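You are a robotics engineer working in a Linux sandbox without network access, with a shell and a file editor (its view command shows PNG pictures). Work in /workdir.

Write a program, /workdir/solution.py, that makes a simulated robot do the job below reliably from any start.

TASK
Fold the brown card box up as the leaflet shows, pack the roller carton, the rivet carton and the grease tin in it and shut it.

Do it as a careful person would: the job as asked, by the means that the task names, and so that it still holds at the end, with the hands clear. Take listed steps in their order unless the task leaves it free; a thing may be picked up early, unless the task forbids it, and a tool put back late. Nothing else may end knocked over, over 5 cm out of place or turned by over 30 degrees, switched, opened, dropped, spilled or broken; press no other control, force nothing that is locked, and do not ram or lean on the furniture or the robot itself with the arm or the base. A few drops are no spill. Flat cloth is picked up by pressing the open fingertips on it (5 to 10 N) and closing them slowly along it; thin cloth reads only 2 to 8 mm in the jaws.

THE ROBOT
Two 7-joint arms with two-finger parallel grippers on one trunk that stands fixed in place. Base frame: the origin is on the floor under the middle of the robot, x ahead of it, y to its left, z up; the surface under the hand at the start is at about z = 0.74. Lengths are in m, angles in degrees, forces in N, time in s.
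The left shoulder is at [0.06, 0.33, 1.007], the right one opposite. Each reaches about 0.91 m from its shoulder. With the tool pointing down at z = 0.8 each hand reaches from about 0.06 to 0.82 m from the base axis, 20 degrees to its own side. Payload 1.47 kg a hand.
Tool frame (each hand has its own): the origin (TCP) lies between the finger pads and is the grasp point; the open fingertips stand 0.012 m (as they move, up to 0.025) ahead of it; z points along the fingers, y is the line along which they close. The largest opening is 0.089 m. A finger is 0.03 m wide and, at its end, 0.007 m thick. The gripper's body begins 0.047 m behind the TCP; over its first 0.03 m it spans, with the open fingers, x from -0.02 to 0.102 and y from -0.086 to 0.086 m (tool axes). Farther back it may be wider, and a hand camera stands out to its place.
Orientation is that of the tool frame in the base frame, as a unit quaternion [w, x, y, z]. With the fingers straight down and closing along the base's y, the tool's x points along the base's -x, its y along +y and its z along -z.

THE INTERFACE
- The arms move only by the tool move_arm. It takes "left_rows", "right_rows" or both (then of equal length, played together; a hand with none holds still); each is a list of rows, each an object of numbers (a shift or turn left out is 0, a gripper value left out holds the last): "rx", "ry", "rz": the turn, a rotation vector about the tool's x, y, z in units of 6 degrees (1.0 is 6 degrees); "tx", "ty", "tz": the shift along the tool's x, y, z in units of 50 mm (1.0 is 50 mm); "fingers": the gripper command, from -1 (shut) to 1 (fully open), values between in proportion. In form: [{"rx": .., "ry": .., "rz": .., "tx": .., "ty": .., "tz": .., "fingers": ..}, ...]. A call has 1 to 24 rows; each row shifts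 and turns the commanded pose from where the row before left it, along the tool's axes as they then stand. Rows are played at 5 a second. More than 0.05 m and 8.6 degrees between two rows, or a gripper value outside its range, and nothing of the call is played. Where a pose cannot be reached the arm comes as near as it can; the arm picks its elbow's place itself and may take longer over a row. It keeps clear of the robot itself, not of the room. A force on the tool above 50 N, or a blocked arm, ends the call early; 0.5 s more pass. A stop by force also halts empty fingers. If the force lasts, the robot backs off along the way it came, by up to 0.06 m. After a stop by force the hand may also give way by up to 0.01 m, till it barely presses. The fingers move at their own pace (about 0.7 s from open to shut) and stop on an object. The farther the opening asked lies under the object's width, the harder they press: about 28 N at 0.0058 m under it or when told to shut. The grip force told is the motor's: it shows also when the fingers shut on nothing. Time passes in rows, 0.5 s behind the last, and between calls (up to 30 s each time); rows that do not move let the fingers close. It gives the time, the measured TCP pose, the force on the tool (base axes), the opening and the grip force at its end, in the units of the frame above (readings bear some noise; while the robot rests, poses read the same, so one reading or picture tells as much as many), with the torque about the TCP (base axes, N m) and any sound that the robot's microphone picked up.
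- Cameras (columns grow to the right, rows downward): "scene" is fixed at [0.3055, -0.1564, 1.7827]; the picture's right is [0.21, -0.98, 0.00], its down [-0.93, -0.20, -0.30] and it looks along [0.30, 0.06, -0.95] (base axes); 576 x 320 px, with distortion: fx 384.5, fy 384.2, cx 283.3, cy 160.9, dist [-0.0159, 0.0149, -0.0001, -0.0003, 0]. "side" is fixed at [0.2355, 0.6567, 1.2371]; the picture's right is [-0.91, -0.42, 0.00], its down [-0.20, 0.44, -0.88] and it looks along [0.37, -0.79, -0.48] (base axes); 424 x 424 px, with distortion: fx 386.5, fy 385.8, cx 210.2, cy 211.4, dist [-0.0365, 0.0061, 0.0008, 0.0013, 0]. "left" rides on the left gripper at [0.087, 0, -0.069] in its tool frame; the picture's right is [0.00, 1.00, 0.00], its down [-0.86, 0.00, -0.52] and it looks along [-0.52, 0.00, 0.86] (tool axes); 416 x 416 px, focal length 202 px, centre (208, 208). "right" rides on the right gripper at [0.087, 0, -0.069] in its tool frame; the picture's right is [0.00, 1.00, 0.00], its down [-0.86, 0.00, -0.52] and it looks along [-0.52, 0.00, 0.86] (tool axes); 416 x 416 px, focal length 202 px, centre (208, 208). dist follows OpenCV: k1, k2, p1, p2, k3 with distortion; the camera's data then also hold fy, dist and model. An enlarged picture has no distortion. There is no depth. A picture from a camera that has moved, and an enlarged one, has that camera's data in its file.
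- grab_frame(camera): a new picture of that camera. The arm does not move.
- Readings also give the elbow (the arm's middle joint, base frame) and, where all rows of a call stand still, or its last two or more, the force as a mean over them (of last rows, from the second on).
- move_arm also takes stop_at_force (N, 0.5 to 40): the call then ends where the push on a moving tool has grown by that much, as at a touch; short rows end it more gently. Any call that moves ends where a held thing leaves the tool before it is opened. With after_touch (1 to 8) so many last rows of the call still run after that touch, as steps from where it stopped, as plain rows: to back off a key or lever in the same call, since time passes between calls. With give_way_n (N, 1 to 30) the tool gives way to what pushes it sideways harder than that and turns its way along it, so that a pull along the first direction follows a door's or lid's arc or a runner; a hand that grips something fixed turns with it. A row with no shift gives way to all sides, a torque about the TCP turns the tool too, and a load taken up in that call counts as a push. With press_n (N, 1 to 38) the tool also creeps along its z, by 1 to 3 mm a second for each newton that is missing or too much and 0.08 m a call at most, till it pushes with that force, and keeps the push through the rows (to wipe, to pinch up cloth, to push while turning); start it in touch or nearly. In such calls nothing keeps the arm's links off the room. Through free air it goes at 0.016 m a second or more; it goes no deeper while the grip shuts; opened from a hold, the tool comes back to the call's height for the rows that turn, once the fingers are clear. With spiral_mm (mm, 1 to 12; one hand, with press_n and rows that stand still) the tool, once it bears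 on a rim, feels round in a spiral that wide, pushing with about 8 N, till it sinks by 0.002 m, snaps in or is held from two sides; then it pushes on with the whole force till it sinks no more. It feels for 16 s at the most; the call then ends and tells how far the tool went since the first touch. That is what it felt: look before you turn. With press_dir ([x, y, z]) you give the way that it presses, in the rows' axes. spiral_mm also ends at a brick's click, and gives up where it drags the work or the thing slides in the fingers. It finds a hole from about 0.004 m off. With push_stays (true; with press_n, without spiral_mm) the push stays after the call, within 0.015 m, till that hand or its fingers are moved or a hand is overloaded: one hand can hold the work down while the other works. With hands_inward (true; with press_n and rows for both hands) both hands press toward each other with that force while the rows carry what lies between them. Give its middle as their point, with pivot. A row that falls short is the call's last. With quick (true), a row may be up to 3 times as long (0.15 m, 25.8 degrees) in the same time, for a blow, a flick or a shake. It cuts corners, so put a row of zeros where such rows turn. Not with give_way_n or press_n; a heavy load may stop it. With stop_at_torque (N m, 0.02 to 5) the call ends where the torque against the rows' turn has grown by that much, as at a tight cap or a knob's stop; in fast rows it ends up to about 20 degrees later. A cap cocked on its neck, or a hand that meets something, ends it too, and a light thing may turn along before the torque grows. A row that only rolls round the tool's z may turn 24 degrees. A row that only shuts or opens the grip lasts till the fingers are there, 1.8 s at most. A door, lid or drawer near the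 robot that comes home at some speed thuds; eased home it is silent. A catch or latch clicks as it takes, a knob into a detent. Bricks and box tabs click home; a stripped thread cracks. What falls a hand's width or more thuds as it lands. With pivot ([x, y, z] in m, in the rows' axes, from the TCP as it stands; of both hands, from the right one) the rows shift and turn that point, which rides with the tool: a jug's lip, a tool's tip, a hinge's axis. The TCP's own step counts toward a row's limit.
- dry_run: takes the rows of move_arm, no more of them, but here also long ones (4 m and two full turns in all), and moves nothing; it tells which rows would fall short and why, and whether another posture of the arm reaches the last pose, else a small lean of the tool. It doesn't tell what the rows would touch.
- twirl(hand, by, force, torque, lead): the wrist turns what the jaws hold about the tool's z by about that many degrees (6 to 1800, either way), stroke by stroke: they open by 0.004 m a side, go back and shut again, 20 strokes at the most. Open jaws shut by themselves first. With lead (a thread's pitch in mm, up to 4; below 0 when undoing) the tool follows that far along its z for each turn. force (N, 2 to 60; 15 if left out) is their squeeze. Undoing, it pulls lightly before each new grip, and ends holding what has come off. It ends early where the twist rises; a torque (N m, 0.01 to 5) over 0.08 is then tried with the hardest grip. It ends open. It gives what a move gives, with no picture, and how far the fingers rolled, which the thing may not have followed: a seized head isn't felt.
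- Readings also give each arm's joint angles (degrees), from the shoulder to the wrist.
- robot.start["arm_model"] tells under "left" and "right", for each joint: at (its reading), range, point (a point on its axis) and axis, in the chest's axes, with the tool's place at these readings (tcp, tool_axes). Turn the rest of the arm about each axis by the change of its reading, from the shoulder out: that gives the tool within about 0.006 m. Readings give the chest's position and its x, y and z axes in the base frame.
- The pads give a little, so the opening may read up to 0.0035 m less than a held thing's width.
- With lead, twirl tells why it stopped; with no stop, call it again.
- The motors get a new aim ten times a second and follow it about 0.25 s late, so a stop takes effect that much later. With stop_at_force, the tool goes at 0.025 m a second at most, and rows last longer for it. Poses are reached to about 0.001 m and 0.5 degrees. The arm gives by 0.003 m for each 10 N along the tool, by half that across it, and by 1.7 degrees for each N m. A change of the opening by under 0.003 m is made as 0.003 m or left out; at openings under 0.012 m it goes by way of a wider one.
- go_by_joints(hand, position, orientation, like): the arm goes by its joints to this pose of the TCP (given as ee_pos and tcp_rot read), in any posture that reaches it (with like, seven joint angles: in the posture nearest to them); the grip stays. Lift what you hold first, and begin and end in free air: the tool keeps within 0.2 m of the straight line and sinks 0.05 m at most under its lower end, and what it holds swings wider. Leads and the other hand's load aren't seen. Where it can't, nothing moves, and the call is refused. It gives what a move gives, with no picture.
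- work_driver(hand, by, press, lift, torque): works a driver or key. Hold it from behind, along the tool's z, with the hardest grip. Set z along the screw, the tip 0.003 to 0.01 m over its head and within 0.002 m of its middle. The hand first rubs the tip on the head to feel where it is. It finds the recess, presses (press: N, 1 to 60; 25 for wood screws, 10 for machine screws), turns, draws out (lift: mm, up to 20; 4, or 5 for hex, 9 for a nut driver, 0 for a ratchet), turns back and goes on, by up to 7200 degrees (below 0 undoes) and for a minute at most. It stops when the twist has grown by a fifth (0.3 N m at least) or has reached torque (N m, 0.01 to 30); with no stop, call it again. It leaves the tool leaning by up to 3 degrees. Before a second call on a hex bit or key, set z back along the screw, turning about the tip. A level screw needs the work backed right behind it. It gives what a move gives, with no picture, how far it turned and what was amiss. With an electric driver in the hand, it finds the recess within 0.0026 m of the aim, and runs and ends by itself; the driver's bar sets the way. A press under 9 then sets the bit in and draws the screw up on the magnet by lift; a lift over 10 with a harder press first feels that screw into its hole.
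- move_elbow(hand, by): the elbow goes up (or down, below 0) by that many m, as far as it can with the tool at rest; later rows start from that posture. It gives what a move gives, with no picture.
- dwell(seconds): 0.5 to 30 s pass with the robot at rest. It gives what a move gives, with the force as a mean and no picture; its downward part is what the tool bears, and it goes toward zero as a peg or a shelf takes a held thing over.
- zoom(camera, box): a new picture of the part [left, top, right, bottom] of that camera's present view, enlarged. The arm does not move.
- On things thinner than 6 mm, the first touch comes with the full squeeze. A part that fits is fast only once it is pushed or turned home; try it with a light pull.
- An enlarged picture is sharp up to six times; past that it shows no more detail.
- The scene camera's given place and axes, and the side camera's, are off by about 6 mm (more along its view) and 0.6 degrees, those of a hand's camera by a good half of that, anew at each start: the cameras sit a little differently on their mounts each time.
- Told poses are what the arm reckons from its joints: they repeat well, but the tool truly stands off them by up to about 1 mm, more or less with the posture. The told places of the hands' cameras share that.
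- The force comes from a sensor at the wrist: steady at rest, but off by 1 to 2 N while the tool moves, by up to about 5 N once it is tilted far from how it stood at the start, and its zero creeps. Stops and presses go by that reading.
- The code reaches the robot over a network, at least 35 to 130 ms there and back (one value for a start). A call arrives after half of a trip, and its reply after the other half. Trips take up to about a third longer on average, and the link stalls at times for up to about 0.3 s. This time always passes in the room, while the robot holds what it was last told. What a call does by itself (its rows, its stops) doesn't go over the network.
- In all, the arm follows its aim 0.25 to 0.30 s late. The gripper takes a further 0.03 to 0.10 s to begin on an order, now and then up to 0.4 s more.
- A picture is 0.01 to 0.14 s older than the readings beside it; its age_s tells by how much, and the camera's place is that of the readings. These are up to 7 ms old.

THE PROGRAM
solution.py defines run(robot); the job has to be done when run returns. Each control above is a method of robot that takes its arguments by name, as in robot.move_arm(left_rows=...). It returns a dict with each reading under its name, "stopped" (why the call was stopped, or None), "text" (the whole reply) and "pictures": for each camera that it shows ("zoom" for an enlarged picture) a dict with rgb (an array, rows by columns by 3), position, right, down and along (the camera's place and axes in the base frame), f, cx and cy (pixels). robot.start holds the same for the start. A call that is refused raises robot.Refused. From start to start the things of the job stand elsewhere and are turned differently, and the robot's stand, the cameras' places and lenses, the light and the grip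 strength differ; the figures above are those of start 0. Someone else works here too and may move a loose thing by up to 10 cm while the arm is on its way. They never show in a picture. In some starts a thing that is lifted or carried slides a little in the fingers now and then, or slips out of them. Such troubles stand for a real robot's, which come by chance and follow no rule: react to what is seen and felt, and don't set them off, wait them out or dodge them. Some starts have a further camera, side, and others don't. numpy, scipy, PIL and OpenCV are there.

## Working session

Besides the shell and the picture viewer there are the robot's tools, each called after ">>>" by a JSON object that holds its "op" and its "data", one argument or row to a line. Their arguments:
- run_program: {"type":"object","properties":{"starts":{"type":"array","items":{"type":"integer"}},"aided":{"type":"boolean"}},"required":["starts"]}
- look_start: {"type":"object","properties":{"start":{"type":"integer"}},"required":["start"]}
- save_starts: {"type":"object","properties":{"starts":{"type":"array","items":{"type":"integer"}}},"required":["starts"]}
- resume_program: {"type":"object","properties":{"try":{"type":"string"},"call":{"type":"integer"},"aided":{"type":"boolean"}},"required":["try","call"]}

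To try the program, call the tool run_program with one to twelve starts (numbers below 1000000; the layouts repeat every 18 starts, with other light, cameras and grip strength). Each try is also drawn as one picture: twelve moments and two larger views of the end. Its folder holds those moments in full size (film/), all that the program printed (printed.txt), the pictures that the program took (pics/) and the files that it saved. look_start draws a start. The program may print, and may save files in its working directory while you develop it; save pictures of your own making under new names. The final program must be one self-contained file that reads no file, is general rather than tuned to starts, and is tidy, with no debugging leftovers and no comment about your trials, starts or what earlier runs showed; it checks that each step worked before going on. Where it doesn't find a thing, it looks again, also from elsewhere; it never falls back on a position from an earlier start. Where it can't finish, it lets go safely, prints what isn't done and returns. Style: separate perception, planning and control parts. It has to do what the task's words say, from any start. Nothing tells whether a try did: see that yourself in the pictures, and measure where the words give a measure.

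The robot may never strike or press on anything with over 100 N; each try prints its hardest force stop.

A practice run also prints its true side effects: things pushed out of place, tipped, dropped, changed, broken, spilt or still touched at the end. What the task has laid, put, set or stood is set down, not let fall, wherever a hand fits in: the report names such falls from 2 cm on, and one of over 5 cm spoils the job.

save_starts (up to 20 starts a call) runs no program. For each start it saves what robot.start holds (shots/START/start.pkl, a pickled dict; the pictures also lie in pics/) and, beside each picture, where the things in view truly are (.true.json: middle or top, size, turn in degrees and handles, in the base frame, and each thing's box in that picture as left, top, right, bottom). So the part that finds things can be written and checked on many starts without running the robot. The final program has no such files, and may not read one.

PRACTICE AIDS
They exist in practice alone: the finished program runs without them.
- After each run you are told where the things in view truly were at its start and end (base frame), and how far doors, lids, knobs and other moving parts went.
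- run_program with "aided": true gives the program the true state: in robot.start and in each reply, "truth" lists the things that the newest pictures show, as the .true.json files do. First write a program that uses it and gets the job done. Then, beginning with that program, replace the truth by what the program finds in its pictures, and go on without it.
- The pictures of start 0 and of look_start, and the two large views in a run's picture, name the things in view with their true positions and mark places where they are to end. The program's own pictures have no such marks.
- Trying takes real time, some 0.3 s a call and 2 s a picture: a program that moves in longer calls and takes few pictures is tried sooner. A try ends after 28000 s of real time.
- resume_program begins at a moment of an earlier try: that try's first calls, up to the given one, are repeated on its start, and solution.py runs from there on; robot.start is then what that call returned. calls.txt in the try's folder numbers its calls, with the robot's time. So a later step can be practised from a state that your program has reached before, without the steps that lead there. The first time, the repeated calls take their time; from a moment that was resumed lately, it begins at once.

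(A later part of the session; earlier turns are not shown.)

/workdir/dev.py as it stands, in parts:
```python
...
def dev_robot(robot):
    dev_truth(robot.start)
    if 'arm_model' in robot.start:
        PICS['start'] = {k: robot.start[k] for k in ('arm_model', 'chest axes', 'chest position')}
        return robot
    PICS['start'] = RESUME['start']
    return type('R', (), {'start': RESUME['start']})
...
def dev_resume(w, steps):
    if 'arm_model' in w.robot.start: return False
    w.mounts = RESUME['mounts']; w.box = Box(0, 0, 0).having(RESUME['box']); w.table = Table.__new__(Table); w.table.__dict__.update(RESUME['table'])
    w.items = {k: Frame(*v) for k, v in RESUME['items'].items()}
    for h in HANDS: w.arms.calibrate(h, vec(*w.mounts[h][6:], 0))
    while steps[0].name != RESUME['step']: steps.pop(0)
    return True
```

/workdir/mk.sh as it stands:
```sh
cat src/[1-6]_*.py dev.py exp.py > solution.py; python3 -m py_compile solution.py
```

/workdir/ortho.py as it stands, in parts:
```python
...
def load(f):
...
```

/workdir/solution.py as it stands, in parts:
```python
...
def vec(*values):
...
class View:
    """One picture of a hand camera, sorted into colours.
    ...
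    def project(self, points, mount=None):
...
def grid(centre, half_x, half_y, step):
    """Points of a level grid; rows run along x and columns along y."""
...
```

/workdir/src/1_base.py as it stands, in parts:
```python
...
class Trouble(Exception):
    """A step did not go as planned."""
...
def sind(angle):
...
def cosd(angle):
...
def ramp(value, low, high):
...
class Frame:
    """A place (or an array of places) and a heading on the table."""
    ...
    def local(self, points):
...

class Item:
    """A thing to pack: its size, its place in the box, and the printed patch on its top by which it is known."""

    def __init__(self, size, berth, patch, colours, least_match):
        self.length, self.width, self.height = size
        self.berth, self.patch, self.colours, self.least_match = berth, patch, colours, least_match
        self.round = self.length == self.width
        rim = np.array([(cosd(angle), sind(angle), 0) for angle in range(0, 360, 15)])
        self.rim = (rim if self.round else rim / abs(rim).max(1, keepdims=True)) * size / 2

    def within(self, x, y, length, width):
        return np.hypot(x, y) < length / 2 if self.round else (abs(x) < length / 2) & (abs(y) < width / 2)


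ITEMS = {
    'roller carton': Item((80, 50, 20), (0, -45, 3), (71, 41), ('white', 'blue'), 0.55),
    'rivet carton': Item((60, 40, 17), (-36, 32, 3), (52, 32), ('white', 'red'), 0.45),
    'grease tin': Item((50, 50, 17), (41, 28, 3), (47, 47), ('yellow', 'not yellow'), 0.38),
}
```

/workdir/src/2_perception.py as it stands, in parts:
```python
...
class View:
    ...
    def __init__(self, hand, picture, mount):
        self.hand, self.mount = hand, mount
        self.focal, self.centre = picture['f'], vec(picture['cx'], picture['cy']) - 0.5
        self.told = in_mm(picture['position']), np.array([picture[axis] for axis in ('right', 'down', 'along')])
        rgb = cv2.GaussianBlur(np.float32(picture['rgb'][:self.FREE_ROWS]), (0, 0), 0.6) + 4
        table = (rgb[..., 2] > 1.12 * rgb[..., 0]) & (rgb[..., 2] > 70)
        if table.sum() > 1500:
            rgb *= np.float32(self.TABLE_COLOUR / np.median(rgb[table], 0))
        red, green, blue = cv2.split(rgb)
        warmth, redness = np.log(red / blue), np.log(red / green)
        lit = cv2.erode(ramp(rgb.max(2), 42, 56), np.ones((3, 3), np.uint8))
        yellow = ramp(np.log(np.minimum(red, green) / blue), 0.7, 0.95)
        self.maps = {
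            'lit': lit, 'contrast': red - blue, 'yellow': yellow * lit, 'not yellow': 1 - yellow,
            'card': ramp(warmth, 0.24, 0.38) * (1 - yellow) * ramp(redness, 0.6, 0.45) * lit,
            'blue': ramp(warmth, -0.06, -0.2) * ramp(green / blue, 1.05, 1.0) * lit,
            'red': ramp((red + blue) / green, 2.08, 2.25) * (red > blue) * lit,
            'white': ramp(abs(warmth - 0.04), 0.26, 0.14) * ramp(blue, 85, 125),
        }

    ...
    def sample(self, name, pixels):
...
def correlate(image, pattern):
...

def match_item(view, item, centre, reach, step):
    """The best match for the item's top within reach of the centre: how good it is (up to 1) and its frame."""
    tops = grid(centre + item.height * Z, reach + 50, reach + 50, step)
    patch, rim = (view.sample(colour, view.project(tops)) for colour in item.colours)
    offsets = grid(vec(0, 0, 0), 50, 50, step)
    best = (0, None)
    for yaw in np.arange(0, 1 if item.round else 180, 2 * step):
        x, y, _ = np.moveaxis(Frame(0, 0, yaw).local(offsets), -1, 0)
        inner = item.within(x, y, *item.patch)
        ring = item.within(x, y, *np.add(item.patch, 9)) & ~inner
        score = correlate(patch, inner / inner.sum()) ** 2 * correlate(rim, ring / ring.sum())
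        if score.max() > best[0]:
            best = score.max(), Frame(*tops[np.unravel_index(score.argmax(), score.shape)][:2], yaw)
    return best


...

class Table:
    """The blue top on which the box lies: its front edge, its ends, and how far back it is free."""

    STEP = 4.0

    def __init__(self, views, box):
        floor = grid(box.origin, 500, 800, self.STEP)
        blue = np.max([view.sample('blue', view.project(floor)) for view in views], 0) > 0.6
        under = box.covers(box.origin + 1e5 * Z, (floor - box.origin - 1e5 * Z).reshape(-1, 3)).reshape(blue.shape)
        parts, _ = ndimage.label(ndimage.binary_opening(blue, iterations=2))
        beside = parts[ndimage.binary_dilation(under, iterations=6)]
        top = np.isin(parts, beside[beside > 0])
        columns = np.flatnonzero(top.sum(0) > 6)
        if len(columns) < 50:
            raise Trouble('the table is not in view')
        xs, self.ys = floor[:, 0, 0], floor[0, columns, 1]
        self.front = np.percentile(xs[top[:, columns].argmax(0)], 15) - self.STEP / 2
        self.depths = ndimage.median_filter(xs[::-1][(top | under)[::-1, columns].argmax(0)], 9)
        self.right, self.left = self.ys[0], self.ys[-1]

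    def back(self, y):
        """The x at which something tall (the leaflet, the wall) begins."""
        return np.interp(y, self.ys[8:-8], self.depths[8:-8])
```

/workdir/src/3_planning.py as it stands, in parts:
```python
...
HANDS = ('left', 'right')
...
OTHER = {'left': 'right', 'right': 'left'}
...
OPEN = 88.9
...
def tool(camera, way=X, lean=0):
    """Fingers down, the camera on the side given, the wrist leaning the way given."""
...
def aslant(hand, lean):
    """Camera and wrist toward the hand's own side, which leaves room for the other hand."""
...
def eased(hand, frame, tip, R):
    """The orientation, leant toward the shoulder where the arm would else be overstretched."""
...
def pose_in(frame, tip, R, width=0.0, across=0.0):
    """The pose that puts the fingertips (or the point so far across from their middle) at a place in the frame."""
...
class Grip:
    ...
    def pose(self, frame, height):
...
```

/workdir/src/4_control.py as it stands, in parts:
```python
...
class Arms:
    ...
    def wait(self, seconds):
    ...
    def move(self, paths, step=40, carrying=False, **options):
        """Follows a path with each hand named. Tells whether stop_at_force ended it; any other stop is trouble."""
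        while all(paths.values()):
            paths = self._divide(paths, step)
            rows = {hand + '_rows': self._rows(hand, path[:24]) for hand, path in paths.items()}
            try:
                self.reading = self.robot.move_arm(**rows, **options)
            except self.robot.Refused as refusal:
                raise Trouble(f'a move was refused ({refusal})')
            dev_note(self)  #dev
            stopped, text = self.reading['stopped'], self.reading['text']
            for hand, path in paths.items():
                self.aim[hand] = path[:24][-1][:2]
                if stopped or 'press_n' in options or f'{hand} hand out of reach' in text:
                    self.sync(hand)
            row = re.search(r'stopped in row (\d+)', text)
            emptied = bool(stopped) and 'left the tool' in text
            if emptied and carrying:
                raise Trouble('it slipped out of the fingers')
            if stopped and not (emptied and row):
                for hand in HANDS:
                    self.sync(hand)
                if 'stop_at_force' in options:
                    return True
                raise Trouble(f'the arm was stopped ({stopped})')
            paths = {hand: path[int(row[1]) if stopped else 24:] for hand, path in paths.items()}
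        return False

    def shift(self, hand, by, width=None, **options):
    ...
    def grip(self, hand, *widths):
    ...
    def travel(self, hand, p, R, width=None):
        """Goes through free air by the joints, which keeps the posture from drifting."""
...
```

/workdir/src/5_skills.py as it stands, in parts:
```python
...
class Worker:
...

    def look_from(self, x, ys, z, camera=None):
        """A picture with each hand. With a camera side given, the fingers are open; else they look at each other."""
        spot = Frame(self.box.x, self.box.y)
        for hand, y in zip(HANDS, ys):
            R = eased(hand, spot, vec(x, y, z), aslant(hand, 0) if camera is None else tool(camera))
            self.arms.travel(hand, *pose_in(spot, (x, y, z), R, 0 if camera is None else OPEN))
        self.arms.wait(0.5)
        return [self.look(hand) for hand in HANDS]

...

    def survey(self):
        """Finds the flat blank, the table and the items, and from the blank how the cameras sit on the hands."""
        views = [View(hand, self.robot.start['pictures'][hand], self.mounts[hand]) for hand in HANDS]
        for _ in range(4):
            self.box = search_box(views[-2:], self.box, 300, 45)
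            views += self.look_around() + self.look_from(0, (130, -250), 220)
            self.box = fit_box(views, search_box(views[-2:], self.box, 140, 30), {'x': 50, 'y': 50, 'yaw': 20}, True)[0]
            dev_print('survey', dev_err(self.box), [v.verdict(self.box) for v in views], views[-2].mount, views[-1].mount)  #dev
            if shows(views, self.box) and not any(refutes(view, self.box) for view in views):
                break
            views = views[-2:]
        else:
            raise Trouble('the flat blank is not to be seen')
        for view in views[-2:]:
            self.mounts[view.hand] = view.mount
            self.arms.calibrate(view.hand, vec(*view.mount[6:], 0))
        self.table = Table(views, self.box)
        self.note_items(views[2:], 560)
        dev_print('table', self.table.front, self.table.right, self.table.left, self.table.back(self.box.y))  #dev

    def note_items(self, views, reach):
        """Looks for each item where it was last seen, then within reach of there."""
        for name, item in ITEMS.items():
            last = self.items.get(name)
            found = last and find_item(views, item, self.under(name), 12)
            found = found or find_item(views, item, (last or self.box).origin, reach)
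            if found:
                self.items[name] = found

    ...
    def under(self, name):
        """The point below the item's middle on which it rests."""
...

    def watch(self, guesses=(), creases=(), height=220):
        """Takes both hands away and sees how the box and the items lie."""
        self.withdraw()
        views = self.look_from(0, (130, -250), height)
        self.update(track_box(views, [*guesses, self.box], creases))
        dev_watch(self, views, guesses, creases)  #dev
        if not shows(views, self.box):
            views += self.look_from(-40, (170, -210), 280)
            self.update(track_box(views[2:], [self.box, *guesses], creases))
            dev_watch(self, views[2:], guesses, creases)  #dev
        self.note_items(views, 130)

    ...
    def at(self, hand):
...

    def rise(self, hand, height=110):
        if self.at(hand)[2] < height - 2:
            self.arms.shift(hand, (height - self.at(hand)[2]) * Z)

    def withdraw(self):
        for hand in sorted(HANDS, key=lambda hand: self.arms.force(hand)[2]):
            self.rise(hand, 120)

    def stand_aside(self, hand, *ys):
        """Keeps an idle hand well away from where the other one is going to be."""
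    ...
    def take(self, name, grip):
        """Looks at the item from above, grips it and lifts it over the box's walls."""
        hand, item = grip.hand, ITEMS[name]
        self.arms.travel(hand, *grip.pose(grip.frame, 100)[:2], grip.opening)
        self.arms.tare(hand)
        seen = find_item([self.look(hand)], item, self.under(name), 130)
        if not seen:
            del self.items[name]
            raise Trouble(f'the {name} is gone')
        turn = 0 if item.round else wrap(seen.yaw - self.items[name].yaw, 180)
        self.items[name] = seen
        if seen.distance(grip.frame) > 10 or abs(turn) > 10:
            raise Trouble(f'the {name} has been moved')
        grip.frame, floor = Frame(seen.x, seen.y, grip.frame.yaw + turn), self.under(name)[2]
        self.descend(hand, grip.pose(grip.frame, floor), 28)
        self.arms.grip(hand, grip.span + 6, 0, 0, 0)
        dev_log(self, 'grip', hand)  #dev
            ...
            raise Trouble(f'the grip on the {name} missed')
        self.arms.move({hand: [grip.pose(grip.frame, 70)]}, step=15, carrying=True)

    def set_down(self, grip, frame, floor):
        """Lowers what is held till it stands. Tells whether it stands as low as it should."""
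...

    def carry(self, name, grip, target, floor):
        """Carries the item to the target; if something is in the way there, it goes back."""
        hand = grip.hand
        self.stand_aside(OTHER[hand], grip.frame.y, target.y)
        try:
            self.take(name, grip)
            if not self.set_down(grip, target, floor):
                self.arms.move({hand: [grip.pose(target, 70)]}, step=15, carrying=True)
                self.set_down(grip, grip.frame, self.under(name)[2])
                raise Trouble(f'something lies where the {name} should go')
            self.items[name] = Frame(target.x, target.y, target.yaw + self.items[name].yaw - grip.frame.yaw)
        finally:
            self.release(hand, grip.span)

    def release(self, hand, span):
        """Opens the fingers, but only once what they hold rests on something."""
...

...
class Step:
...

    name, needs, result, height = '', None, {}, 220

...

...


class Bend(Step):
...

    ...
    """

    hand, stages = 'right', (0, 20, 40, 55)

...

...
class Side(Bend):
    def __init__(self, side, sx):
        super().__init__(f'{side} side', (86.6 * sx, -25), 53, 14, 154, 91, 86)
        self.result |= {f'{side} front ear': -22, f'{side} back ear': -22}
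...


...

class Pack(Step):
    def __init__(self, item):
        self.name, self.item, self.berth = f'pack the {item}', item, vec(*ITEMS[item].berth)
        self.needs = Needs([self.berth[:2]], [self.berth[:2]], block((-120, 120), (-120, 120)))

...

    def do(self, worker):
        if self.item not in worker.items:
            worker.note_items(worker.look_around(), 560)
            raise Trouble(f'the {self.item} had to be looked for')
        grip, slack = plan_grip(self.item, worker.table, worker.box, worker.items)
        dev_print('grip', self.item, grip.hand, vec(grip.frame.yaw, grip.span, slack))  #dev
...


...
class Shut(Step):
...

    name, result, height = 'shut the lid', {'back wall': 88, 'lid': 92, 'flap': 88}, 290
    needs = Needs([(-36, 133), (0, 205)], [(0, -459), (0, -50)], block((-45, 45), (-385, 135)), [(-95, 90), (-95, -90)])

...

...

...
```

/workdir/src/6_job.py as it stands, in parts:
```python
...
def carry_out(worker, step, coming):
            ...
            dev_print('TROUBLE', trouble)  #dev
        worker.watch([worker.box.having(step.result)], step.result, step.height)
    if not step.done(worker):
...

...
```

View /workdir/v/a.png

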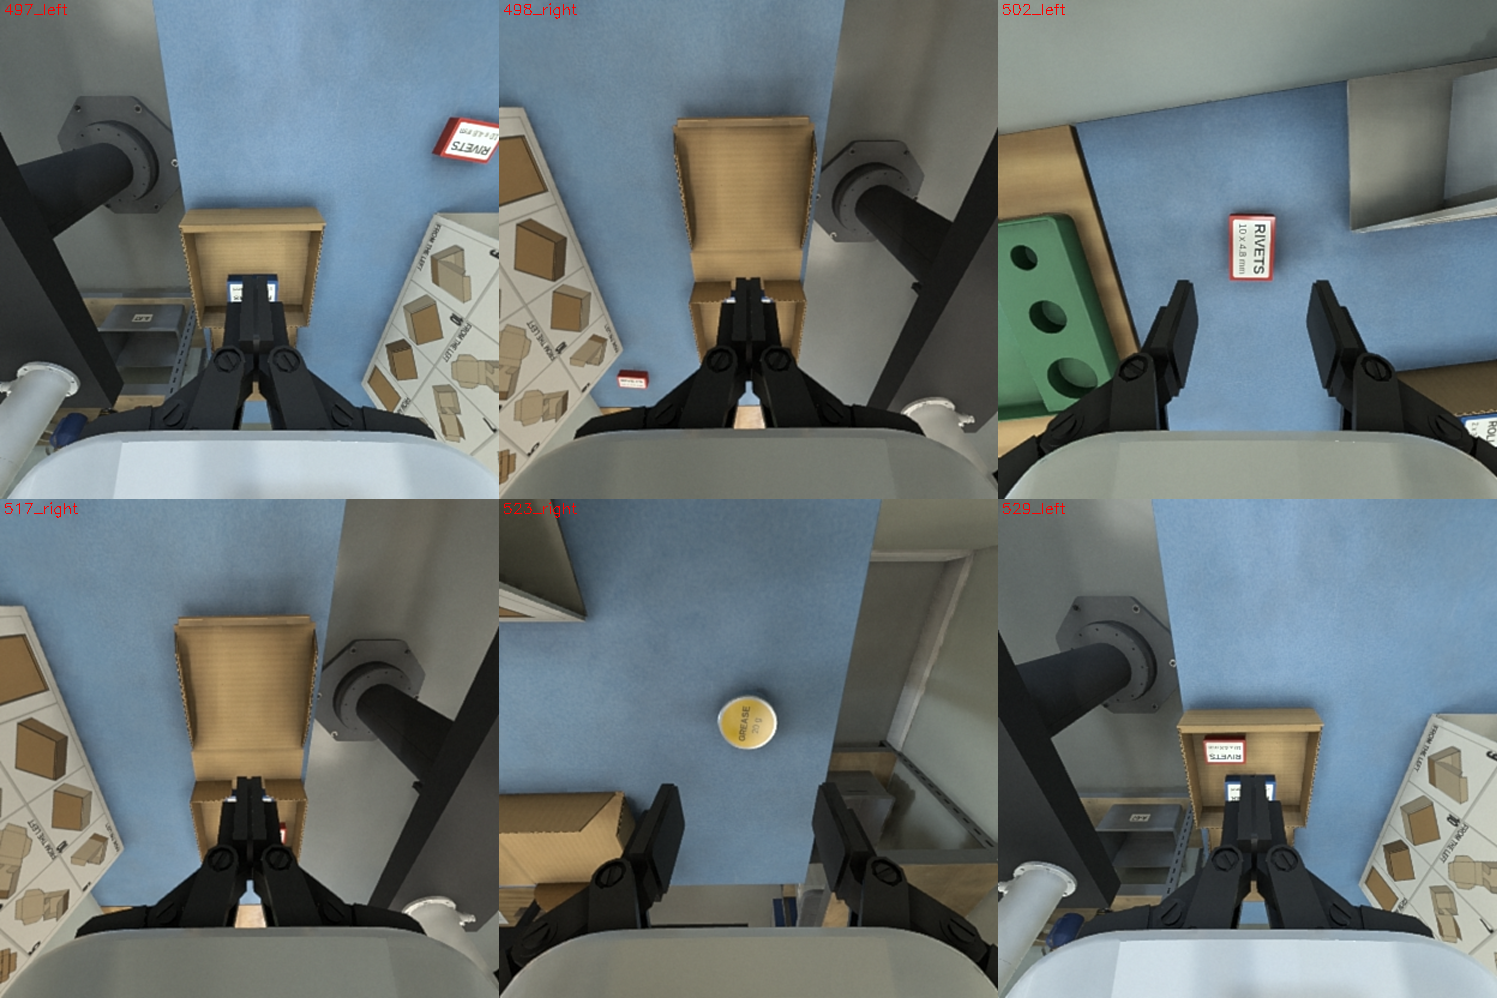

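```bash
cd /workdir; cat > v/t3.py <<'EOF'
import sys,glob,json,pickle; sys.path.insert(0,'.')
exec(open('solution.py').read())
from PIL import Image
def pic(f):
    d=json.load(open(f[:-4]+'.json')); d['rgb']=np.array(Image.open(f).convert('RGB')); return d
def norm(p):
    rgb=cv2.GaussianBlur(np.float32(p['rgb'][:340]),(0,0),.6)+4
    t=(rgb[...,2]>1.12*rgb[...,0])&(rgb[...,2]>70)
    return rgb*np.float32(View.TABLE_COLOUR/np.median(rgb[t],0))
if __name__=='__main__':
  tiles=[]
  sets=[]
  for f in sorted(glob.glob('runs/043*/d001_cal.pkl')):
    D=pickle.load(open(f,'rb')); c=np.array(D['truth']['grease tin']['centre'])*1000
    sets+=[(p,c) for h,p in D['pics'] if h=='right'][1:3]
  sets+=[(pic('runs/044_start0/pics/%s_right.png'%k),vec(692,-465,0)) for k in (523,537,542)]
  for p,c in sets:
    v=View('right',p,np.zeros(8)); g=grid(vec(c[0],c[1],17),45,45,1.); px=np.float32(v.project(g)); n=norm(p)
    im=cv2.remap(n,px[...,0],px[...,1],cv2.INTER_LINEAR); tiles.append(np.uint8(np.clip(im,0,255))[...,::-1])
    inn=np.hypot(*(g-g[45,45])[...,:2].T)<18; q=im[inn]+1
    print(np.percentile(np.log(q[:,0]/q[:,1]),[10,50,90]).round(2).tolist(),np.percentile(np.log(q[:,1]/q[:,2]),[10,50,90]).round(2).tolist(),np.percentile(q[:,1],[10,50,90]))
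  tiles+=[tiles[0]*0]*(20-len(tiles))
  cv2.imwrite('v/a.png',cv2.resize(np.vstack([np.hstack(tiles[:10]),np.hstack(tiles[10:])]),None,fx=1.6,fy=1.6))
  for k in ('517_right','529_left','502_left'):
    p=pic('runs/044_start0/pics/%s.png'%k); v=View('r',p,np.zeros(8)); q=norm(p)[cv2.erode(v.maps['card'],np.ones((3,3)))>.8]
    print('card',np.percentile(np.log(q[:,0]/q[:,1]),[1,10,50,90]).round(2).tolist(),np.percentile(np.log(q[:,1]/q[:,2]),[10,50,90,99]).round(2).tolist(),np.percentile(q[:,1],[10,50,90]))
EOF
python3 v/t3.py
```

```text
[0.19, 0.2, 0.21] [1.17, 1.36, 1.5] [160.5 199.4 203.7]
[0.16, 0.2, 0.21] [0.76, 1.3, 1.42] [158.2 197.1 199.5]
[0.19, 0.2, 0.21] [1.04, 1.32, 1.42] [168.5 198.6 205.9]
[0.18, 0.18, 0.19] [1.02, 1.1, 1.23] [168.7 202.7 205.7]
[0.12, 0.19, 0.2] [0.41, 1.16, 1.3] [142.2 179.9 185.4]
[0.14, 0.19, 0.2] [0.55, 1.44, 1.58] [151.6 180.  184.9]
[0.19, 0.21, 0.22] [1.09, 1.25, 1.34] [147.7 186.1 191.7]
[0.17, 0.19, 0.2] [0.91, 1.12, 1.38] [139.  174.9 179.5]
[0.17, 0.2, 0.21] [0.88, 1.32, 1.44] [164.7 200.6 206.7]
[0.17, 0.18, 0.19] [1.04, 1.15, 1.25] [162.1 191.7 196. ]
[0.12, 0.19, 0.21] [0.51, 1.34, 1.55] [166.8 192.6 203.1]
[0.0, 0.18, 0.19] [0.0, 1.27, 1.47] [  1.  187.7 198.4]
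[0.19, 0.2, 0.21] [1.06, 1.22, 1.33] [147.9 186.5 190.7]
[0.18, 0.2, 0.21] [0.87, 1.28, 1.49] [144.7 180.4 185.1]
[0.18, 0.2, 0.22] [1.08, 1.32, 1.48] [153.5 203.9 207.5]
[0.0, 0.18, 0.19] [0.0, 1.15, 1.35] [  1.  198.8 202.7]
[0.1, 0.13, 0.16] [0.3, 0.48, 0.75] [157.1 191.8 236. ]
[0.04, 0.2, 0.22] [0.13, 1.15, 1.44] [ 30.3 169.6 190.5]
[0.0, 0.0, 0.0] [0.0, 0.0, 0.0] [1. 1. 1.]
card [0.17, 0.18, 0.2, 0.23] [0.33, 0.36, 0.41, 0.5] [ 75.7 116.6 150.1]
card [0.13, 0.14, 0.18, 0.23] [0.28, 0.34, 0.4, 0.44] [ 69.1 102.  141.7]
card [0.15, 0.16, 0.19, 0.22] [0.32, 0.35, 0.37, 0.39] [ 70.6 119.3 147.4]
```

View /workdir/v/a.png

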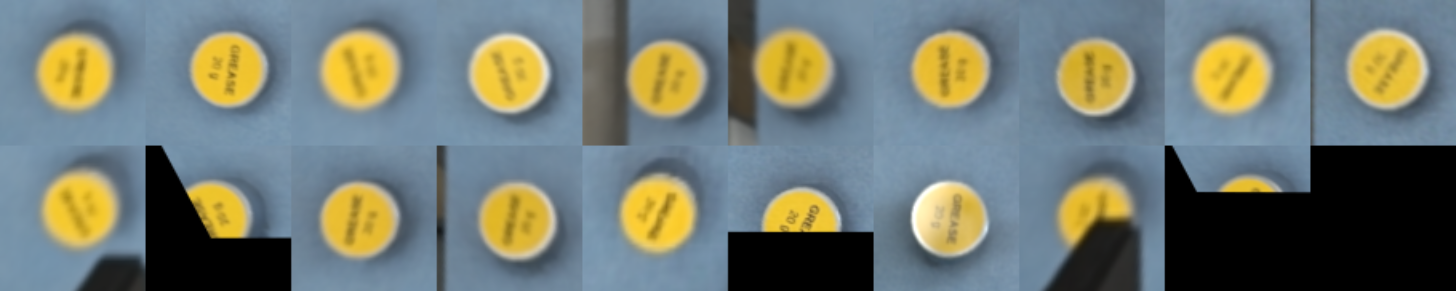

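```bash
cd /workdir; cat > ed.py <<'EOF'
import sys
def sub(f,a,b,n=1):
    import glob
    f=glob.glob('/workdir/src/%s_*.py'%f)[0] if len(str(f))==1 else f
    s=open(f).read()
    assert s.count(a)>=1 and (n==0 or s.count(a)==n),(f,s.count(a),a)
    open(f,'w').write(s.replace(a,b))
def between(f,a,b,new):
    import glob
    f=glob.glob('/workdir/src/%s_*.py'%f)[0]
    s=open(f).read(); i=s.index(a); j=s.index(b,i) if b else len(s)
    open(f,'w').write(s[:i]+new+s[j:])
EOF
cat > res.py <<'EOF'
import sys,pickle,base64,glob,zlib
# res.py RUN TIME [stop step] -> exp.py, prints the call number
run,t=sys.argv[1],int(sys.argv[2])
st=pickle.load(open('runs/%s/state_%04d.pkl'%(run,t),'rb'))
calls=[l.split() for l in open('runs/%s/calls.txt'%run)]
c=[int(l[0]) for l in calls if l and l[0].isdigit() and float(l[1])<=st['time']+0.06][-1]
open('exp.py','w').write('import base64, zlib\nRESUME = _pickle.loads(zlib.decompress(base64.b64decode(%r)))\n'%base64.b64encode(zlib.compress(pickle.dumps(st))).decode()+('STOP_AFTER = %r\n'%sys.argv[3] if len(sys.argv)>3 else ''))
print(run,'call',c,st['step'],[' '.join(l) for l in calls if l and l[0] in (str(c),str(c+1))])
EOF
cat > lg.sh <<'EOF'
# lg.sh RUN [from-time] [pattern]
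grep -v "item 0" runs/$1/log.txt | sed -E 's/ (ns9[01]|fs9[01]|nfe(88|89|90|91)|ffe(88|89|90|91)|nbe(88|89|90|91)|fbe(88|89|90|91))//g; s/ w0\.0//g; s/\.0 / /g; s/  +/ /g; s/; the commanded pose.*//' | awk -v t=${2:-0} '($1+0)>=t{f=1} f' | grep -E "${3:-.}" | cut -c1-170
EOF
python3 - <<'EOF'
from ed import *
between(1,'class Item:',None,'''class Item:
    """A thing to pack: its size, its place in the box, and the looks of its top.

    Each look gives the size and colour of a patch, the colour round it, and the least match that counts.
    """

    def __init__(self, size, berth, *looks):
        self.length, self.width, self.height = size
        self.berth, self.looks, self.round = vec(*berth), looks, self.length == self.width
        rim = np.array([(cosd(angle), sind(angle), 0) for angle in range(0, 360, 15)])
        self.rim = (rim if self.round else rim / abs(rim).max(1, keepdims=True)) * size / 2

    def within(self, x, y, length, width):
        return np.hypot(x, y) < length / 2 if self.round else (abs(x) < length / 2) & (abs(y) < width / 2)


ITEMS = {
    'roller carton': Item((80, 50, 20), (0, -45, 3), ((71, 41), 'white', 'blue', 0.55)),
    'rivet carton': Item((60, 40, 17), (-36, 32, 3), ((52, 32), 'white', 'red', 0.45)),
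    'grease tin': Item((50, 50, 17), (41, 28, 3), ((45, 45), 'yellow', 'not yellow', 0.42),
                       ((48, 48), 'warm', 'blue', 0.55)),
}
''')
sub(2,"            'white':","            'warm': ramp(warmth, 0.1, 0.22) * ramp(redness, 0.6, 0.45) * lit,\n            'white':")
between(2,'def match_item','class Table','''def match_item(view, item, look, centre, reach, step):
    """The best match for a look of the item within reach of the centre: how good it is (1 counts) and its frame."""
    size, colour, surround, least = look
    tops = grid(centre + item.height * Z, reach + 50, reach + 50, step)
    patch, rim = (view.sample(name, view.project(tops)) for name in (colour, surround))
    offsets = grid(vec(0, 0, 0), 50, 50, step)
    best = (0, None)
    for yaw in np.arange(0, 1 if item.round else 180, 2 * step):
        x, y, _ = np.moveaxis(Frame(0, 0, yaw).local(offsets), -1, 0)
        inner = item.within(x, y, *size)
        ring = item.within(x, y, *np.add(size, 9)) & ~inner
        score = correlate(patch, inner / inner.sum()) ** 2 * correlate(rim, ring / ring.sum()) / least
        if score.max() > best[0]:
            best = score.max(), Frame(*tops[np.unravel_index(score.argmax(), score.shape)][:2], yaw)
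    return best


def find_item(views, item, centre, reach):
    """The item's frame if it is seen within reach of the centre, else None."""
    matches = []
    for view in views:
        for look in item.looks:
            score, frame = match_item(view, item, look, centre, reach, 3.0)
            if score > 0.6:
                matches.append(match_item(view, item, look, vec(frame.x, frame.y, centre[2]), 5, 1.0))
    score, frame = max(matches, key=lambda match: match[0], default=(0, None))
    dev_print('      item 0 %.2f' % score, item.length, frame and vec(frame.x, frame.y, frame.yaw))  #dev
    return frame if score >= 1 else None


''')
sub(4,"path[int(row[1]) if stopped else 24:]","path[int(row[1]) - 1 if stopped else 24:]")
between(5,'    def look_from(','    def survey','''    def look_from(self, x, ys, z, camera=None, opening=OPEN):
        """A picture with each hand, from places in the world. With no camera side given, they face each other."""
        world = Frame(0, 0)
        for hand, y in zip(HANDS, ys):
            R = eased(hand, world, vec(x, y, z), aslant(hand, 0) if camera is None else tool(camera))
            self.arms.travel(hand, *pose_in(world, (x, y, z), R, opening))
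        self.arms.wait(0.5)
        return [self.look(hand) for hand in HANDS]

    def look_at_box(self, height=220, opening=0):
        return self.look_from(self.box.x, self.box.y + vec(130, -250), height, None, opening)

    def look_around(self, x, ys):
        return self.look_from(x - 30, ys, 260, -X) + self.look_from(x - 10, ys, 240, X)

    def search_table(self):
        """Looks for the items from both ends of the table."""
        views = self.look_around(self.table.front + 170, (self.table.left - 170, self.table.right + 170))
        self.note_items(views, 560)

''')
sub(5,"self.look_around() + self.look_from(0, (130, -250), 220)","self.look_around(self.box.x, self.box.y + vec(150, -250)) + self.look_at_box()")
sub(5,'''        self.note_items(views[2:], 560)
''','''        self.note_items(views[2:], 560)
        if len(self.items) < len(ITEMS):
            self.search_table()
''')
sub(5,"found = found or find_item(views, item, (last or self.box).origin, reach)","found = found or find_item(views, item, (last or self.box).origin, reach if last else 560)")
sub(5,"def watch(self, guesses=(), creases=(), height=220):","def watch(self, guesses=(), creases=(), **lookout):")
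sub(5,"views = self.look_from(0, (130, -250), height)","views = self.look_at_box(**lookout)")
sub(5,"views += self.look_from(-40, (170, -210), 280)","views += self.look_from(self.box.x - 40, self.box.y + vec(170, -210), 280, None, 0)")
between(5,'    def rise(','    def withdraw','''    def rise(self, hand, height=110):
        """Goes straight up, after easing off whatever the hand leans on."""
        p, (aim, R) = self.arms.pose(hand)[0], self.arms.aim[hand]
        if np.linalg.norm(aim - p) > 3:
            self.arms.move({hand: [(p + Z, R, None)]}, step=8)
        if self.at(hand)[2] < height - 2:
            self.arms.shift(hand, (height - self.at(hand)[2]) * Z)

''')
sub(5,"name, needs, result, height = '', None, {}, 220","name, needs, result, lookout = '', None, {}, {}")
sub(5,"name, result, height = 'shut the lid', {'back wall': 88, 'lid': 92, 'flap': 88}, 290","name, result, lookout = 'shut the lid', {'back wall': 88, 'lid': 92, 'flap': 88}, {'height': 290}")
sub(5,"class Pack(Step):\n","class Pack(Step):\n    lookout = {'opening': OPEN}\n\n")
sub(5,"vec(*ITEMS[item].berth)","ITEMS[item].berth")
sub(5,'''            worker.note_items(worker.look_around(), 560)
            raise Trouble(f'the {self.item} had to be looked for')
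''','''            worker.search_table()
            raise Trouble('it had to be looked for')
''')
sub(5,'''        self.arms.move({hand: [grip.pose(grip.frame, 70)]}, step=15, carrying=True)

    def set_down''','''        del self.items[name]
        self.arms.move({hand: [grip.pose(grip.frame, 70)]}, step=15, carrying=True)

    def set_down''')
between(5,'    def carry(','    def release','''    def carry(self, name, grip, target, floor):
        """Carries the item to the target; if something is in the way there, it goes back."""
        hand, start, turn = grip.hand, self.under(name)[2], self.items[name].yaw - grip.frame.yaw
        self.stand_aside(OTHER[hand], grip.frame.y, target.y)
        try:
            self.take(name, grip)
            if not self.set_down(grip, target, floor):
                self.arms.move({hand: [grip.pose(target, 70)]}, step=15, carrying=True)
                self.set_down(grip, grip.frame, start)
                raise Trouble(f'something lies where the {name} should go')
            self.items[name] = Frame(target.x, target.y, target.yaw + turn)
        finally:
            self.release(hand, grip.span)

''')
sub(5,"hand, stages = 'right', (0, 20, 40, 55)","hand, stages = 'right', (0, 20, 38, 50)")
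sub(5,"53, 14, 154, 91, 86)","53, 14, 153, 91, 86)")
sub(6,"step.result, step.height)","step.result, **step.lookout)")
EOF
sh mk.sh; cat > v/t4.py <<'EOF'
from t3 import *
dev_print=lambda *a:0
for f in sorted(glob.glob('runs/043*/d001_cal.pkl')):
    D=pickle.load(open(f,'rb')); c=np.array(D['truth']['grease tin']['centre'])*1000; it=ITEMS['grease tin']
    for look in it.looks:
        s=''
        for h,p in D['pics']:
            v=View(h,p,np.zeros(8)); sc,g=match_item(v,it,look,vec(600,0,0),560,3.)
            if sc>.3:
                sc,g=match_item(v,it,look,g.origin,5,1.); s+=' %.2f%s'%(sc,'' if np.hypot(g.x-c[0],g.y-c[1])<15 else 'X')
        print(f[9:16],look[1],s)
for k in ('523_right','537_right','517_right','529_left','502_left','497_left'):
    v=View('r',pic('runs/044_start0/pics/%s.png'%k),np.zeros(8))
    for look in it.looks: sc,g=match_item(v,it,look,vec(600,0,0),560,1.5); print(k,look[1],round(sc,2),g and g.origin)
EOF
python3 v/t4.py; python3 res.py 044_start0 497; sh mk.sh
```

```text
start0/ yellow  1.09 1.30 1.54 0.61
start0/ warm  0.61X 0.76 0.64X 0.92 0.64X 1.27 0.62X 0.61X
start10 yellow  1.39 1.38 1.36 1.11
start10 warm  0.63X 0.76 0.63X 0.75 0.64X 0.94 0.63X 0.72
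start13 yellow  1.23 1.38 1.31
start13 warm  0.60X 0.88 0.63X 0.90 0.65X 0.77 0.62X 0.59X
start15 yellow  1.36 1.47 1.18
start15 warm  0.40X 1.00 0.63X 1.12 0.63X 1.11 0.63X 0.61X
start17 yellow  1.02 1.35 1.45
start17 warm  0.61X 0.69 0.63X 0.80 0.65X 0.90 0.62X 0.60X
start23 yellow  1.22 0.37
start23 warm  0.58X 0.60X 0.62X 0.84 0.64X 0.65X 0.62X 0.61X
start3/ yellow  1.04 1.43 1.23
start3/ warm  0.59X 0.75 0.65X 1.10 0.64X 1.01 0.64X 0.61X
start6/ yellow  0.93 1.35 1.40 0.38 1.72
start6/ warm  0.65X 0.81 0.61X 0.90 0.63X 0.64X 0.62X 1.27
523_right yellow 0.02 [ 690.  -463.5    0. ]
523_right warm 1.13 [ 693.  -463.5    0. ]
537_right yellow 0.51 [ 691.5 -463.5    0. ]
537_right warm 0.54 [609.   97.5   0. ]
517_right yellow 0 None
517_right warm 0.63 [ 583.5 -316.5    0. ]
529_left yellow 0 None
529_left warm 0.57 [597.  66.   0.]
502_left yellow 0 None
502_left warm 0.32 [846. 300.   0.]
497_left yellow 0 None
497_left warm 0.57 [598.5  66.    0. ]
044_start0 call 255 roll the front wall ['255 497.7 s dwell', '256 497.8 s grab_frame']
```

```bash
cd /workdir; sed -i "s/((48, 48), 'warm', 'blue', 0.55)/((50, 50), 'warm', 'blue', 0.46)/" src/1_base.py; sh mk.sh; python3 v/t4.py | grep warm
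```

```text
start0/ warm  0.73X 1.03 0.76X 1.34 0.77X 1.48 0.76X 0.73X
start10 warm  0.76X 1.05 0.76X 1.12 0.77X 1.29 0.76X 0.87
start13 warm  0.72X 1.20 0.76X 1.21 0.78X 1.05 0.75X 0.72X
start15 warm  0.49X 1.40 0.76X 1.46 0.75X 1.38 0.76X 0.73X
start17 warm  0.74X 0.91 0.76X 1.22 0.78X 1.28 0.75X 0.72X
start23 warm  0.70X 0.72X 0.75X 1.24 0.76X 0.76X 0.75X 0.74X
start3/ warm  0.72X 1.05 0.77X 1.46 0.76X 1.32 0.77X 0.73X
start6/ warm  0.84X 1.16 0.73X 1.34 0.75X 0.78X 0.75X 1.56
523_right warm 1.25 [ 693.  -463.5    0. ]
537_right warm 0.64 [454.5 -63.    0. ]
517_right warm 0.75 [ 582.  -316.5    0. ]
529_left warm 0.69 [597.   64.5   0. ]
502_left warm 0.39 [846. 300.   0.]
497_left warm 0.7 [597.   64.5   0. ]
```

>>> {"op": "resume_program", "data": {
  "try": "044_start0",
  "call": 255,
  "aided": true
}}

```text
start 0: the program crashed; ended at 498 s after 0 calls; force stops 0; side effects: none; picture: runs/045_start0/film.png
truly, at the start (base frame, m): brown card box middle [0.591, -0.059, 0.741], turned -176.0 degrees; roller carton middle [0.48, 0.193, 0.75], turned 129.0 degrees; brown card box inside top [0.591, -0.061, 0.743], turned -176.0 degrees; rivet carton middle [0.772, 0.164, 0.748], turned 171.0 degrees; grease tin middle [0.692, -0.465, 0.748], turned -8.0 degrees; brown card box right back ear middle [0.487, -0.185, 0.741], turned to 0.0 degrees (shut 90.0, open 0.0); brown card box right front ear middle [0.469, 0.05, 0.741], turned to -0.0 degrees (shut 90.0, open 0.0); brown card box inner wall middle [0.577, 0.118, 0.741], turned to -0.0 degrees (shut 90.0, open 0.0); brown card box right side middle [0.478, -0.068, 0.741], turned to 0.0 degrees (shut 90.0, open 0.0); brown card box wall top middle [0.58, 0.089, 0.741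], turned to -0.0 degrees (shut 90.0, open 0.0); brown card box front wall middle [0.582, 0.059, 0.741], turned to -0.0 degrees (shut 90.0, open 0.0); brown card box right lid wing middle [0.506, -0.301, 0.741], turned to 0.0 degrees (shut 90.0, open 0.0); brown card box back wall middle [0.599, -0.177, 0.741], turned to -0.0 degrees (shut 90.0, open 0.0); brown card box lid middle [0.608, -0.29, 0.741], turned to 0.0 degrees (shut 90.0, open 0.0); brown card box left front ear middle [0.695, 0.066, 0.741], turned to -0.0 degrees (shut 90.0, open 0.0); brown card box left back ear middle [0.712, -0.168, 0.741], turned to 0.0 degrees (shut 90.0, open 0.0)
truly, at the end (base frame, m): brown card box middle [0.525, -0.02, 0.741], turned -178.0 degrees; roller carton middle [0.48, 0.254, 0.75], turned 180.0 degrees; brown card box inside top [0.525, -0.022, 0.743], turned -178.0 degrees; rivet carton middle [0.772, 0.164, 0.748], turned 171.0 degrees; grease tin middle [0.692, -0.465, 0.748], turned -8.0 degrees; brown card box inner wall middle [0.52, 0.112, 0.794], turned to 1.3 degrees (shut 90.0, open 0.0); brown card box wall top middle [0.52, 0.119, 0.766], turned to 79.8 degrees (shut 90.0, open 0.0); brown card box left front ear middle [0.578, 0.071, 0.767], turned to 88.3 degrees (shut 90.0, open 0.0); brown card box right front ear middle [0.464, 0.066, 0.768], turned to 90.0 degrees (shut 90.0, open 0.0); brown card box front wall middle [0.52, 0.096, 0.752], turned to 22.9 degrees (shut 90.0, open 0.0); brown card box lid middle [0.533, -0.251, 0.742], turned to -0.1 degrees (shut 90.0, open 0.0); brown card box lid flap middle [0.537, -0.36, 0.742], turned to 0.0 degrees (shut 90.0, open 0.0); brown card box right lid wing middle [0.431, -0.259, 0.742], turned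 to 0.1 degrees (shut 90.0, open 0.0); brown card box left side middle [0.611, -0.017, 0.768], turned to 91.0 degrees (shut 90.0, open 0.0); brown card box left lid wing middle [0.636, -0.251, 0.742], turned to 0.1 degrees (shut 90.0, open 0.0); brown card box right side middle [0.438, -0.023, 0.768], turned to 90.0 degrees (shut 90.0, open 0.0)
truly, parts that move: brown card box right back ear turns from 90 (shut) to 0 (open) degrees: 0 at the start, -46.6 to 152.5 on the way, 89.6 at the end; brown card box right front ear turns from 90 (shut) to 0 (open) degrees: -0 at the start, -46.7 to 153.2 on the way, 90 at the end; brown card box inner wall turns from 90 (shut) to 0 (open) degrees: -0 at the start, -1.1 to 14.9 on the way, 1.3 at the end; brown card box right side turns from 90 (shut) to 0 (open) degrees: 0 at the start, -0.2 to 151.3 on the way, 90 at the end; brown card box wall top turns from 90 (shut) to 0 (open) degrees: -0 at the start, -0 to 156.3 on the way, 79.8 at the end; brown card box front wall turns from 90 (shut) to 0 (open) degrees: -0 at the start, -0.1 to 45.8 on the way, 22.9 at the end; brown card box right lid wing turns from 90 (shut) to 0 (open) degrees: 0 at the start, 0 to 0.1 on the way, 0.1 at the end; brown card box back wall turns from 90 (shut) to 0 (open) degrees: -0 at the start, -0 to 0.2 on the way, 0 at the end
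Traceback (most recent call last):
  File "solution.py", line 1505, in run
    worker.survey()
    ~~~~~~~~~~~~~^^
  File "solution.py", line 890, in survey
    views = [View(hand, self.robot.start['pictures'][hand], self.mounts[hand]) for hand in HANDS]
                        ~~~~~~~~~~~~~~~~~~~~~~~~~~~~^^^^^^
KeyError: 'left'
```

```bash
cd /workdir; python3 - <<'EOF'
from ed import *
sub('dev.py',"    if 'arm_model' in robot.start:\n","    if RESUME is None:\n")
sub('dev.py',"    if 'arm_model' in w.robot.start: return False","    if RESUME is None: return False")
EOF
sh mk.sh; wc -l src/*
```

```text
  196 src/1_base.py
  246 src/2_perception.py
  238 src/3_planning.py
  168 src/4_control.py
  620 src/5_skills.py
   44 src/6_job.py
 1512 total
```

>>> {"op": "resume_program", "data": {
  "try": "044_start0",
  "call": 255,
  "aided": true
}}

```text
start 0: the program ran to its end; ended at 1051 s after 296 calls; force stops 2, the hardest at 56 N; side effects: none; picture: runs/046_start0/film.png
truly, at the start (base frame, m): brown card box middle [0.591, -0.059, 0.741], turned -176.0 degrees; roller carton middle [0.48, 0.193, 0.75], turned 129.0 degrees; brown card box inside top [0.591, -0.061, 0.743], turned -176.0 degrees; rivet carton middle [0.772, 0.164, 0.748], turned 171.0 degrees; grease tin middle [0.692, -0.465, 0.748], turned -8.0 degrees; brown card box right back ear middle [0.487, -0.185, 0.741], turned to 0.0 degrees (shut 90.0, open 0.0); brown card box right front ear middle [0.469, 0.05, 0.741], turned to -0.0 degrees (shut 90.0, open 0.0); brown card box inner wall middle [0.577, 0.118, 0.741], turned to -0.0 degrees (shut 90.0, open 0.0); brown card box right side middle [0.478, -0.068, 0.741], turned to 0.0 degrees (shut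 90.0, open 0.0); brown card box wall top middle [0.58, 0.089, 0.741], turned to -0.0 degrees (shut 90.0, open 0.0); brown card box front wall middle [0.582, 0.059, 0.741], turned to -0.0 degrees (shut 90.0, open 0.0); brown card box right lid wing middle [0.506, -0.301, 0.741], turned to 0.0 degrees (shut 90.0, open 0.0); brown card box back wall middle [0.599, -0.177, 0.741], turned to -0.0 degrees (shut 90.0, open 0.0); brown card box lid middle [0.608, -0.29, 0.741], turned to 0.0 degrees (shut 90.0, open 0.0); brown card box left front ear middle [0.695, 0.066, 0.741], turned to -0.0 degrees (shut 90.0, open 0.0); brown card box left back ear middle [0.712, -0.168, 0.741], turned to 0.0 degrees (shut 90.0, open 0.0)
truly, at the end (base frame, m): brown card box middle [0.53, -0.011, 0.741], turned -178.0 degrees; roller carton middle [0.53, -0.056, 0.753], turned -178.0 degrees; brown card box inside top [0.53, -0.013, 0.743], turned -178.0 degrees; rivet carton middle [0.491, 0.021, 0.751], turned -178.0 degrees; grease tin middle [0.57, 0.019, 0.751], turned -6.0 degrees; brown card box wall top middle [0.526, 0.077, 0.795], turned to 86.3 degrees (shut 90.0, open 0.0); brown card box lid flap middle [0.527, 0.069, 0.78], turned to 89.2 degrees (shut 90.0, open 0.0); brown card box front wall middle [0.526, 0.081, 0.768], turned to 89.5 degrees (shut 90.0, open 0.0); brown card box inner wall middle [0.526, 0.074, 0.769], turned to 93.0 degrees (shut 90.0, open 0.0); brown card box lid middle [0.53, -0.018, 0.798], turned to 90.1 degrees (shut 90.0, open 0.0); brown card box right front ear middle [0.469, 0.075, 0.768], turned to 89.6 degrees (shut 90.0, open 0.0); brown card box left lid wing middle [0.608, -0.011, 0.778], turned to 99.3 degrees (shut 90.0, open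 0.0); brown card box right lid wing middle [0.45, -0.017, 0.778], turned to 97.2 degrees (shut 90.0, open 0.0); brown card box left side middle [0.616, -0.008, 0.768], turned to 90.8 degrees (shut 90.0, open 0.0); brown card box back wall middle [0.533, -0.104, 0.768], turned to 87.5 degrees (shut 90.0, open 0.0); brown card box right side middle [0.443, -0.014, 0.768], turned to 90.1 degrees (shut 90.0, open 0.0)
truly, parts that move: brown card box right back ear turns from 90 (shut) to 0 (open) degrees: 0 at the start, 0 to 90 on the way, 90 at the end; brown card box right front ear turns from 90 (shut) to 0 (open) degrees: -0 at the start, -0 to 90.1 on the way, 89.6 at the end; brown card box inner wall turns from 90 (shut) to 0 (open) degrees: -0 at the start, -0 to 106.5 on the way, 93 at the end; brown card box right side turns from 90 (shut) to 0 (open) degrees: 0 at the start, 0 to 90.3 on the way, 90.1 at the end; brown card box wall top turns from 90 (shut) to 0 (open) degrees: -0 at the start, -0 to 97.9 on the way, 86.3 at the end; brown card box front wall turns from 90 (shut) to 0 (open) degrees: -0 at the start, -0 to 89.7 on the way, 89.5 at the end; brown card box right lid wing turns from 90 (shut) to 0 (open) degrees: 0 at the start, -0.1 to 162.9 on the way, 97.2 at the end; brown card box back wall turns from 90 (shut) to 0 (open) degrees: -0 at the start, -0.1 to 90.5 on the way, 87.5 at the end
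fold the far wing: the arm was stopped (stopped in row 3 (right hand): the force on the tool passed its limit at 50 N (the readings are from after the stop); the commanded pose is now the measured one)
fold the flap: the arm was stopped (stopped in row 13 (right hand): the force on the tool passed its limit at 56 N (the readings are from after the stop); the commanded pose is now the measured one)
The box is folded, packed and shut.
```

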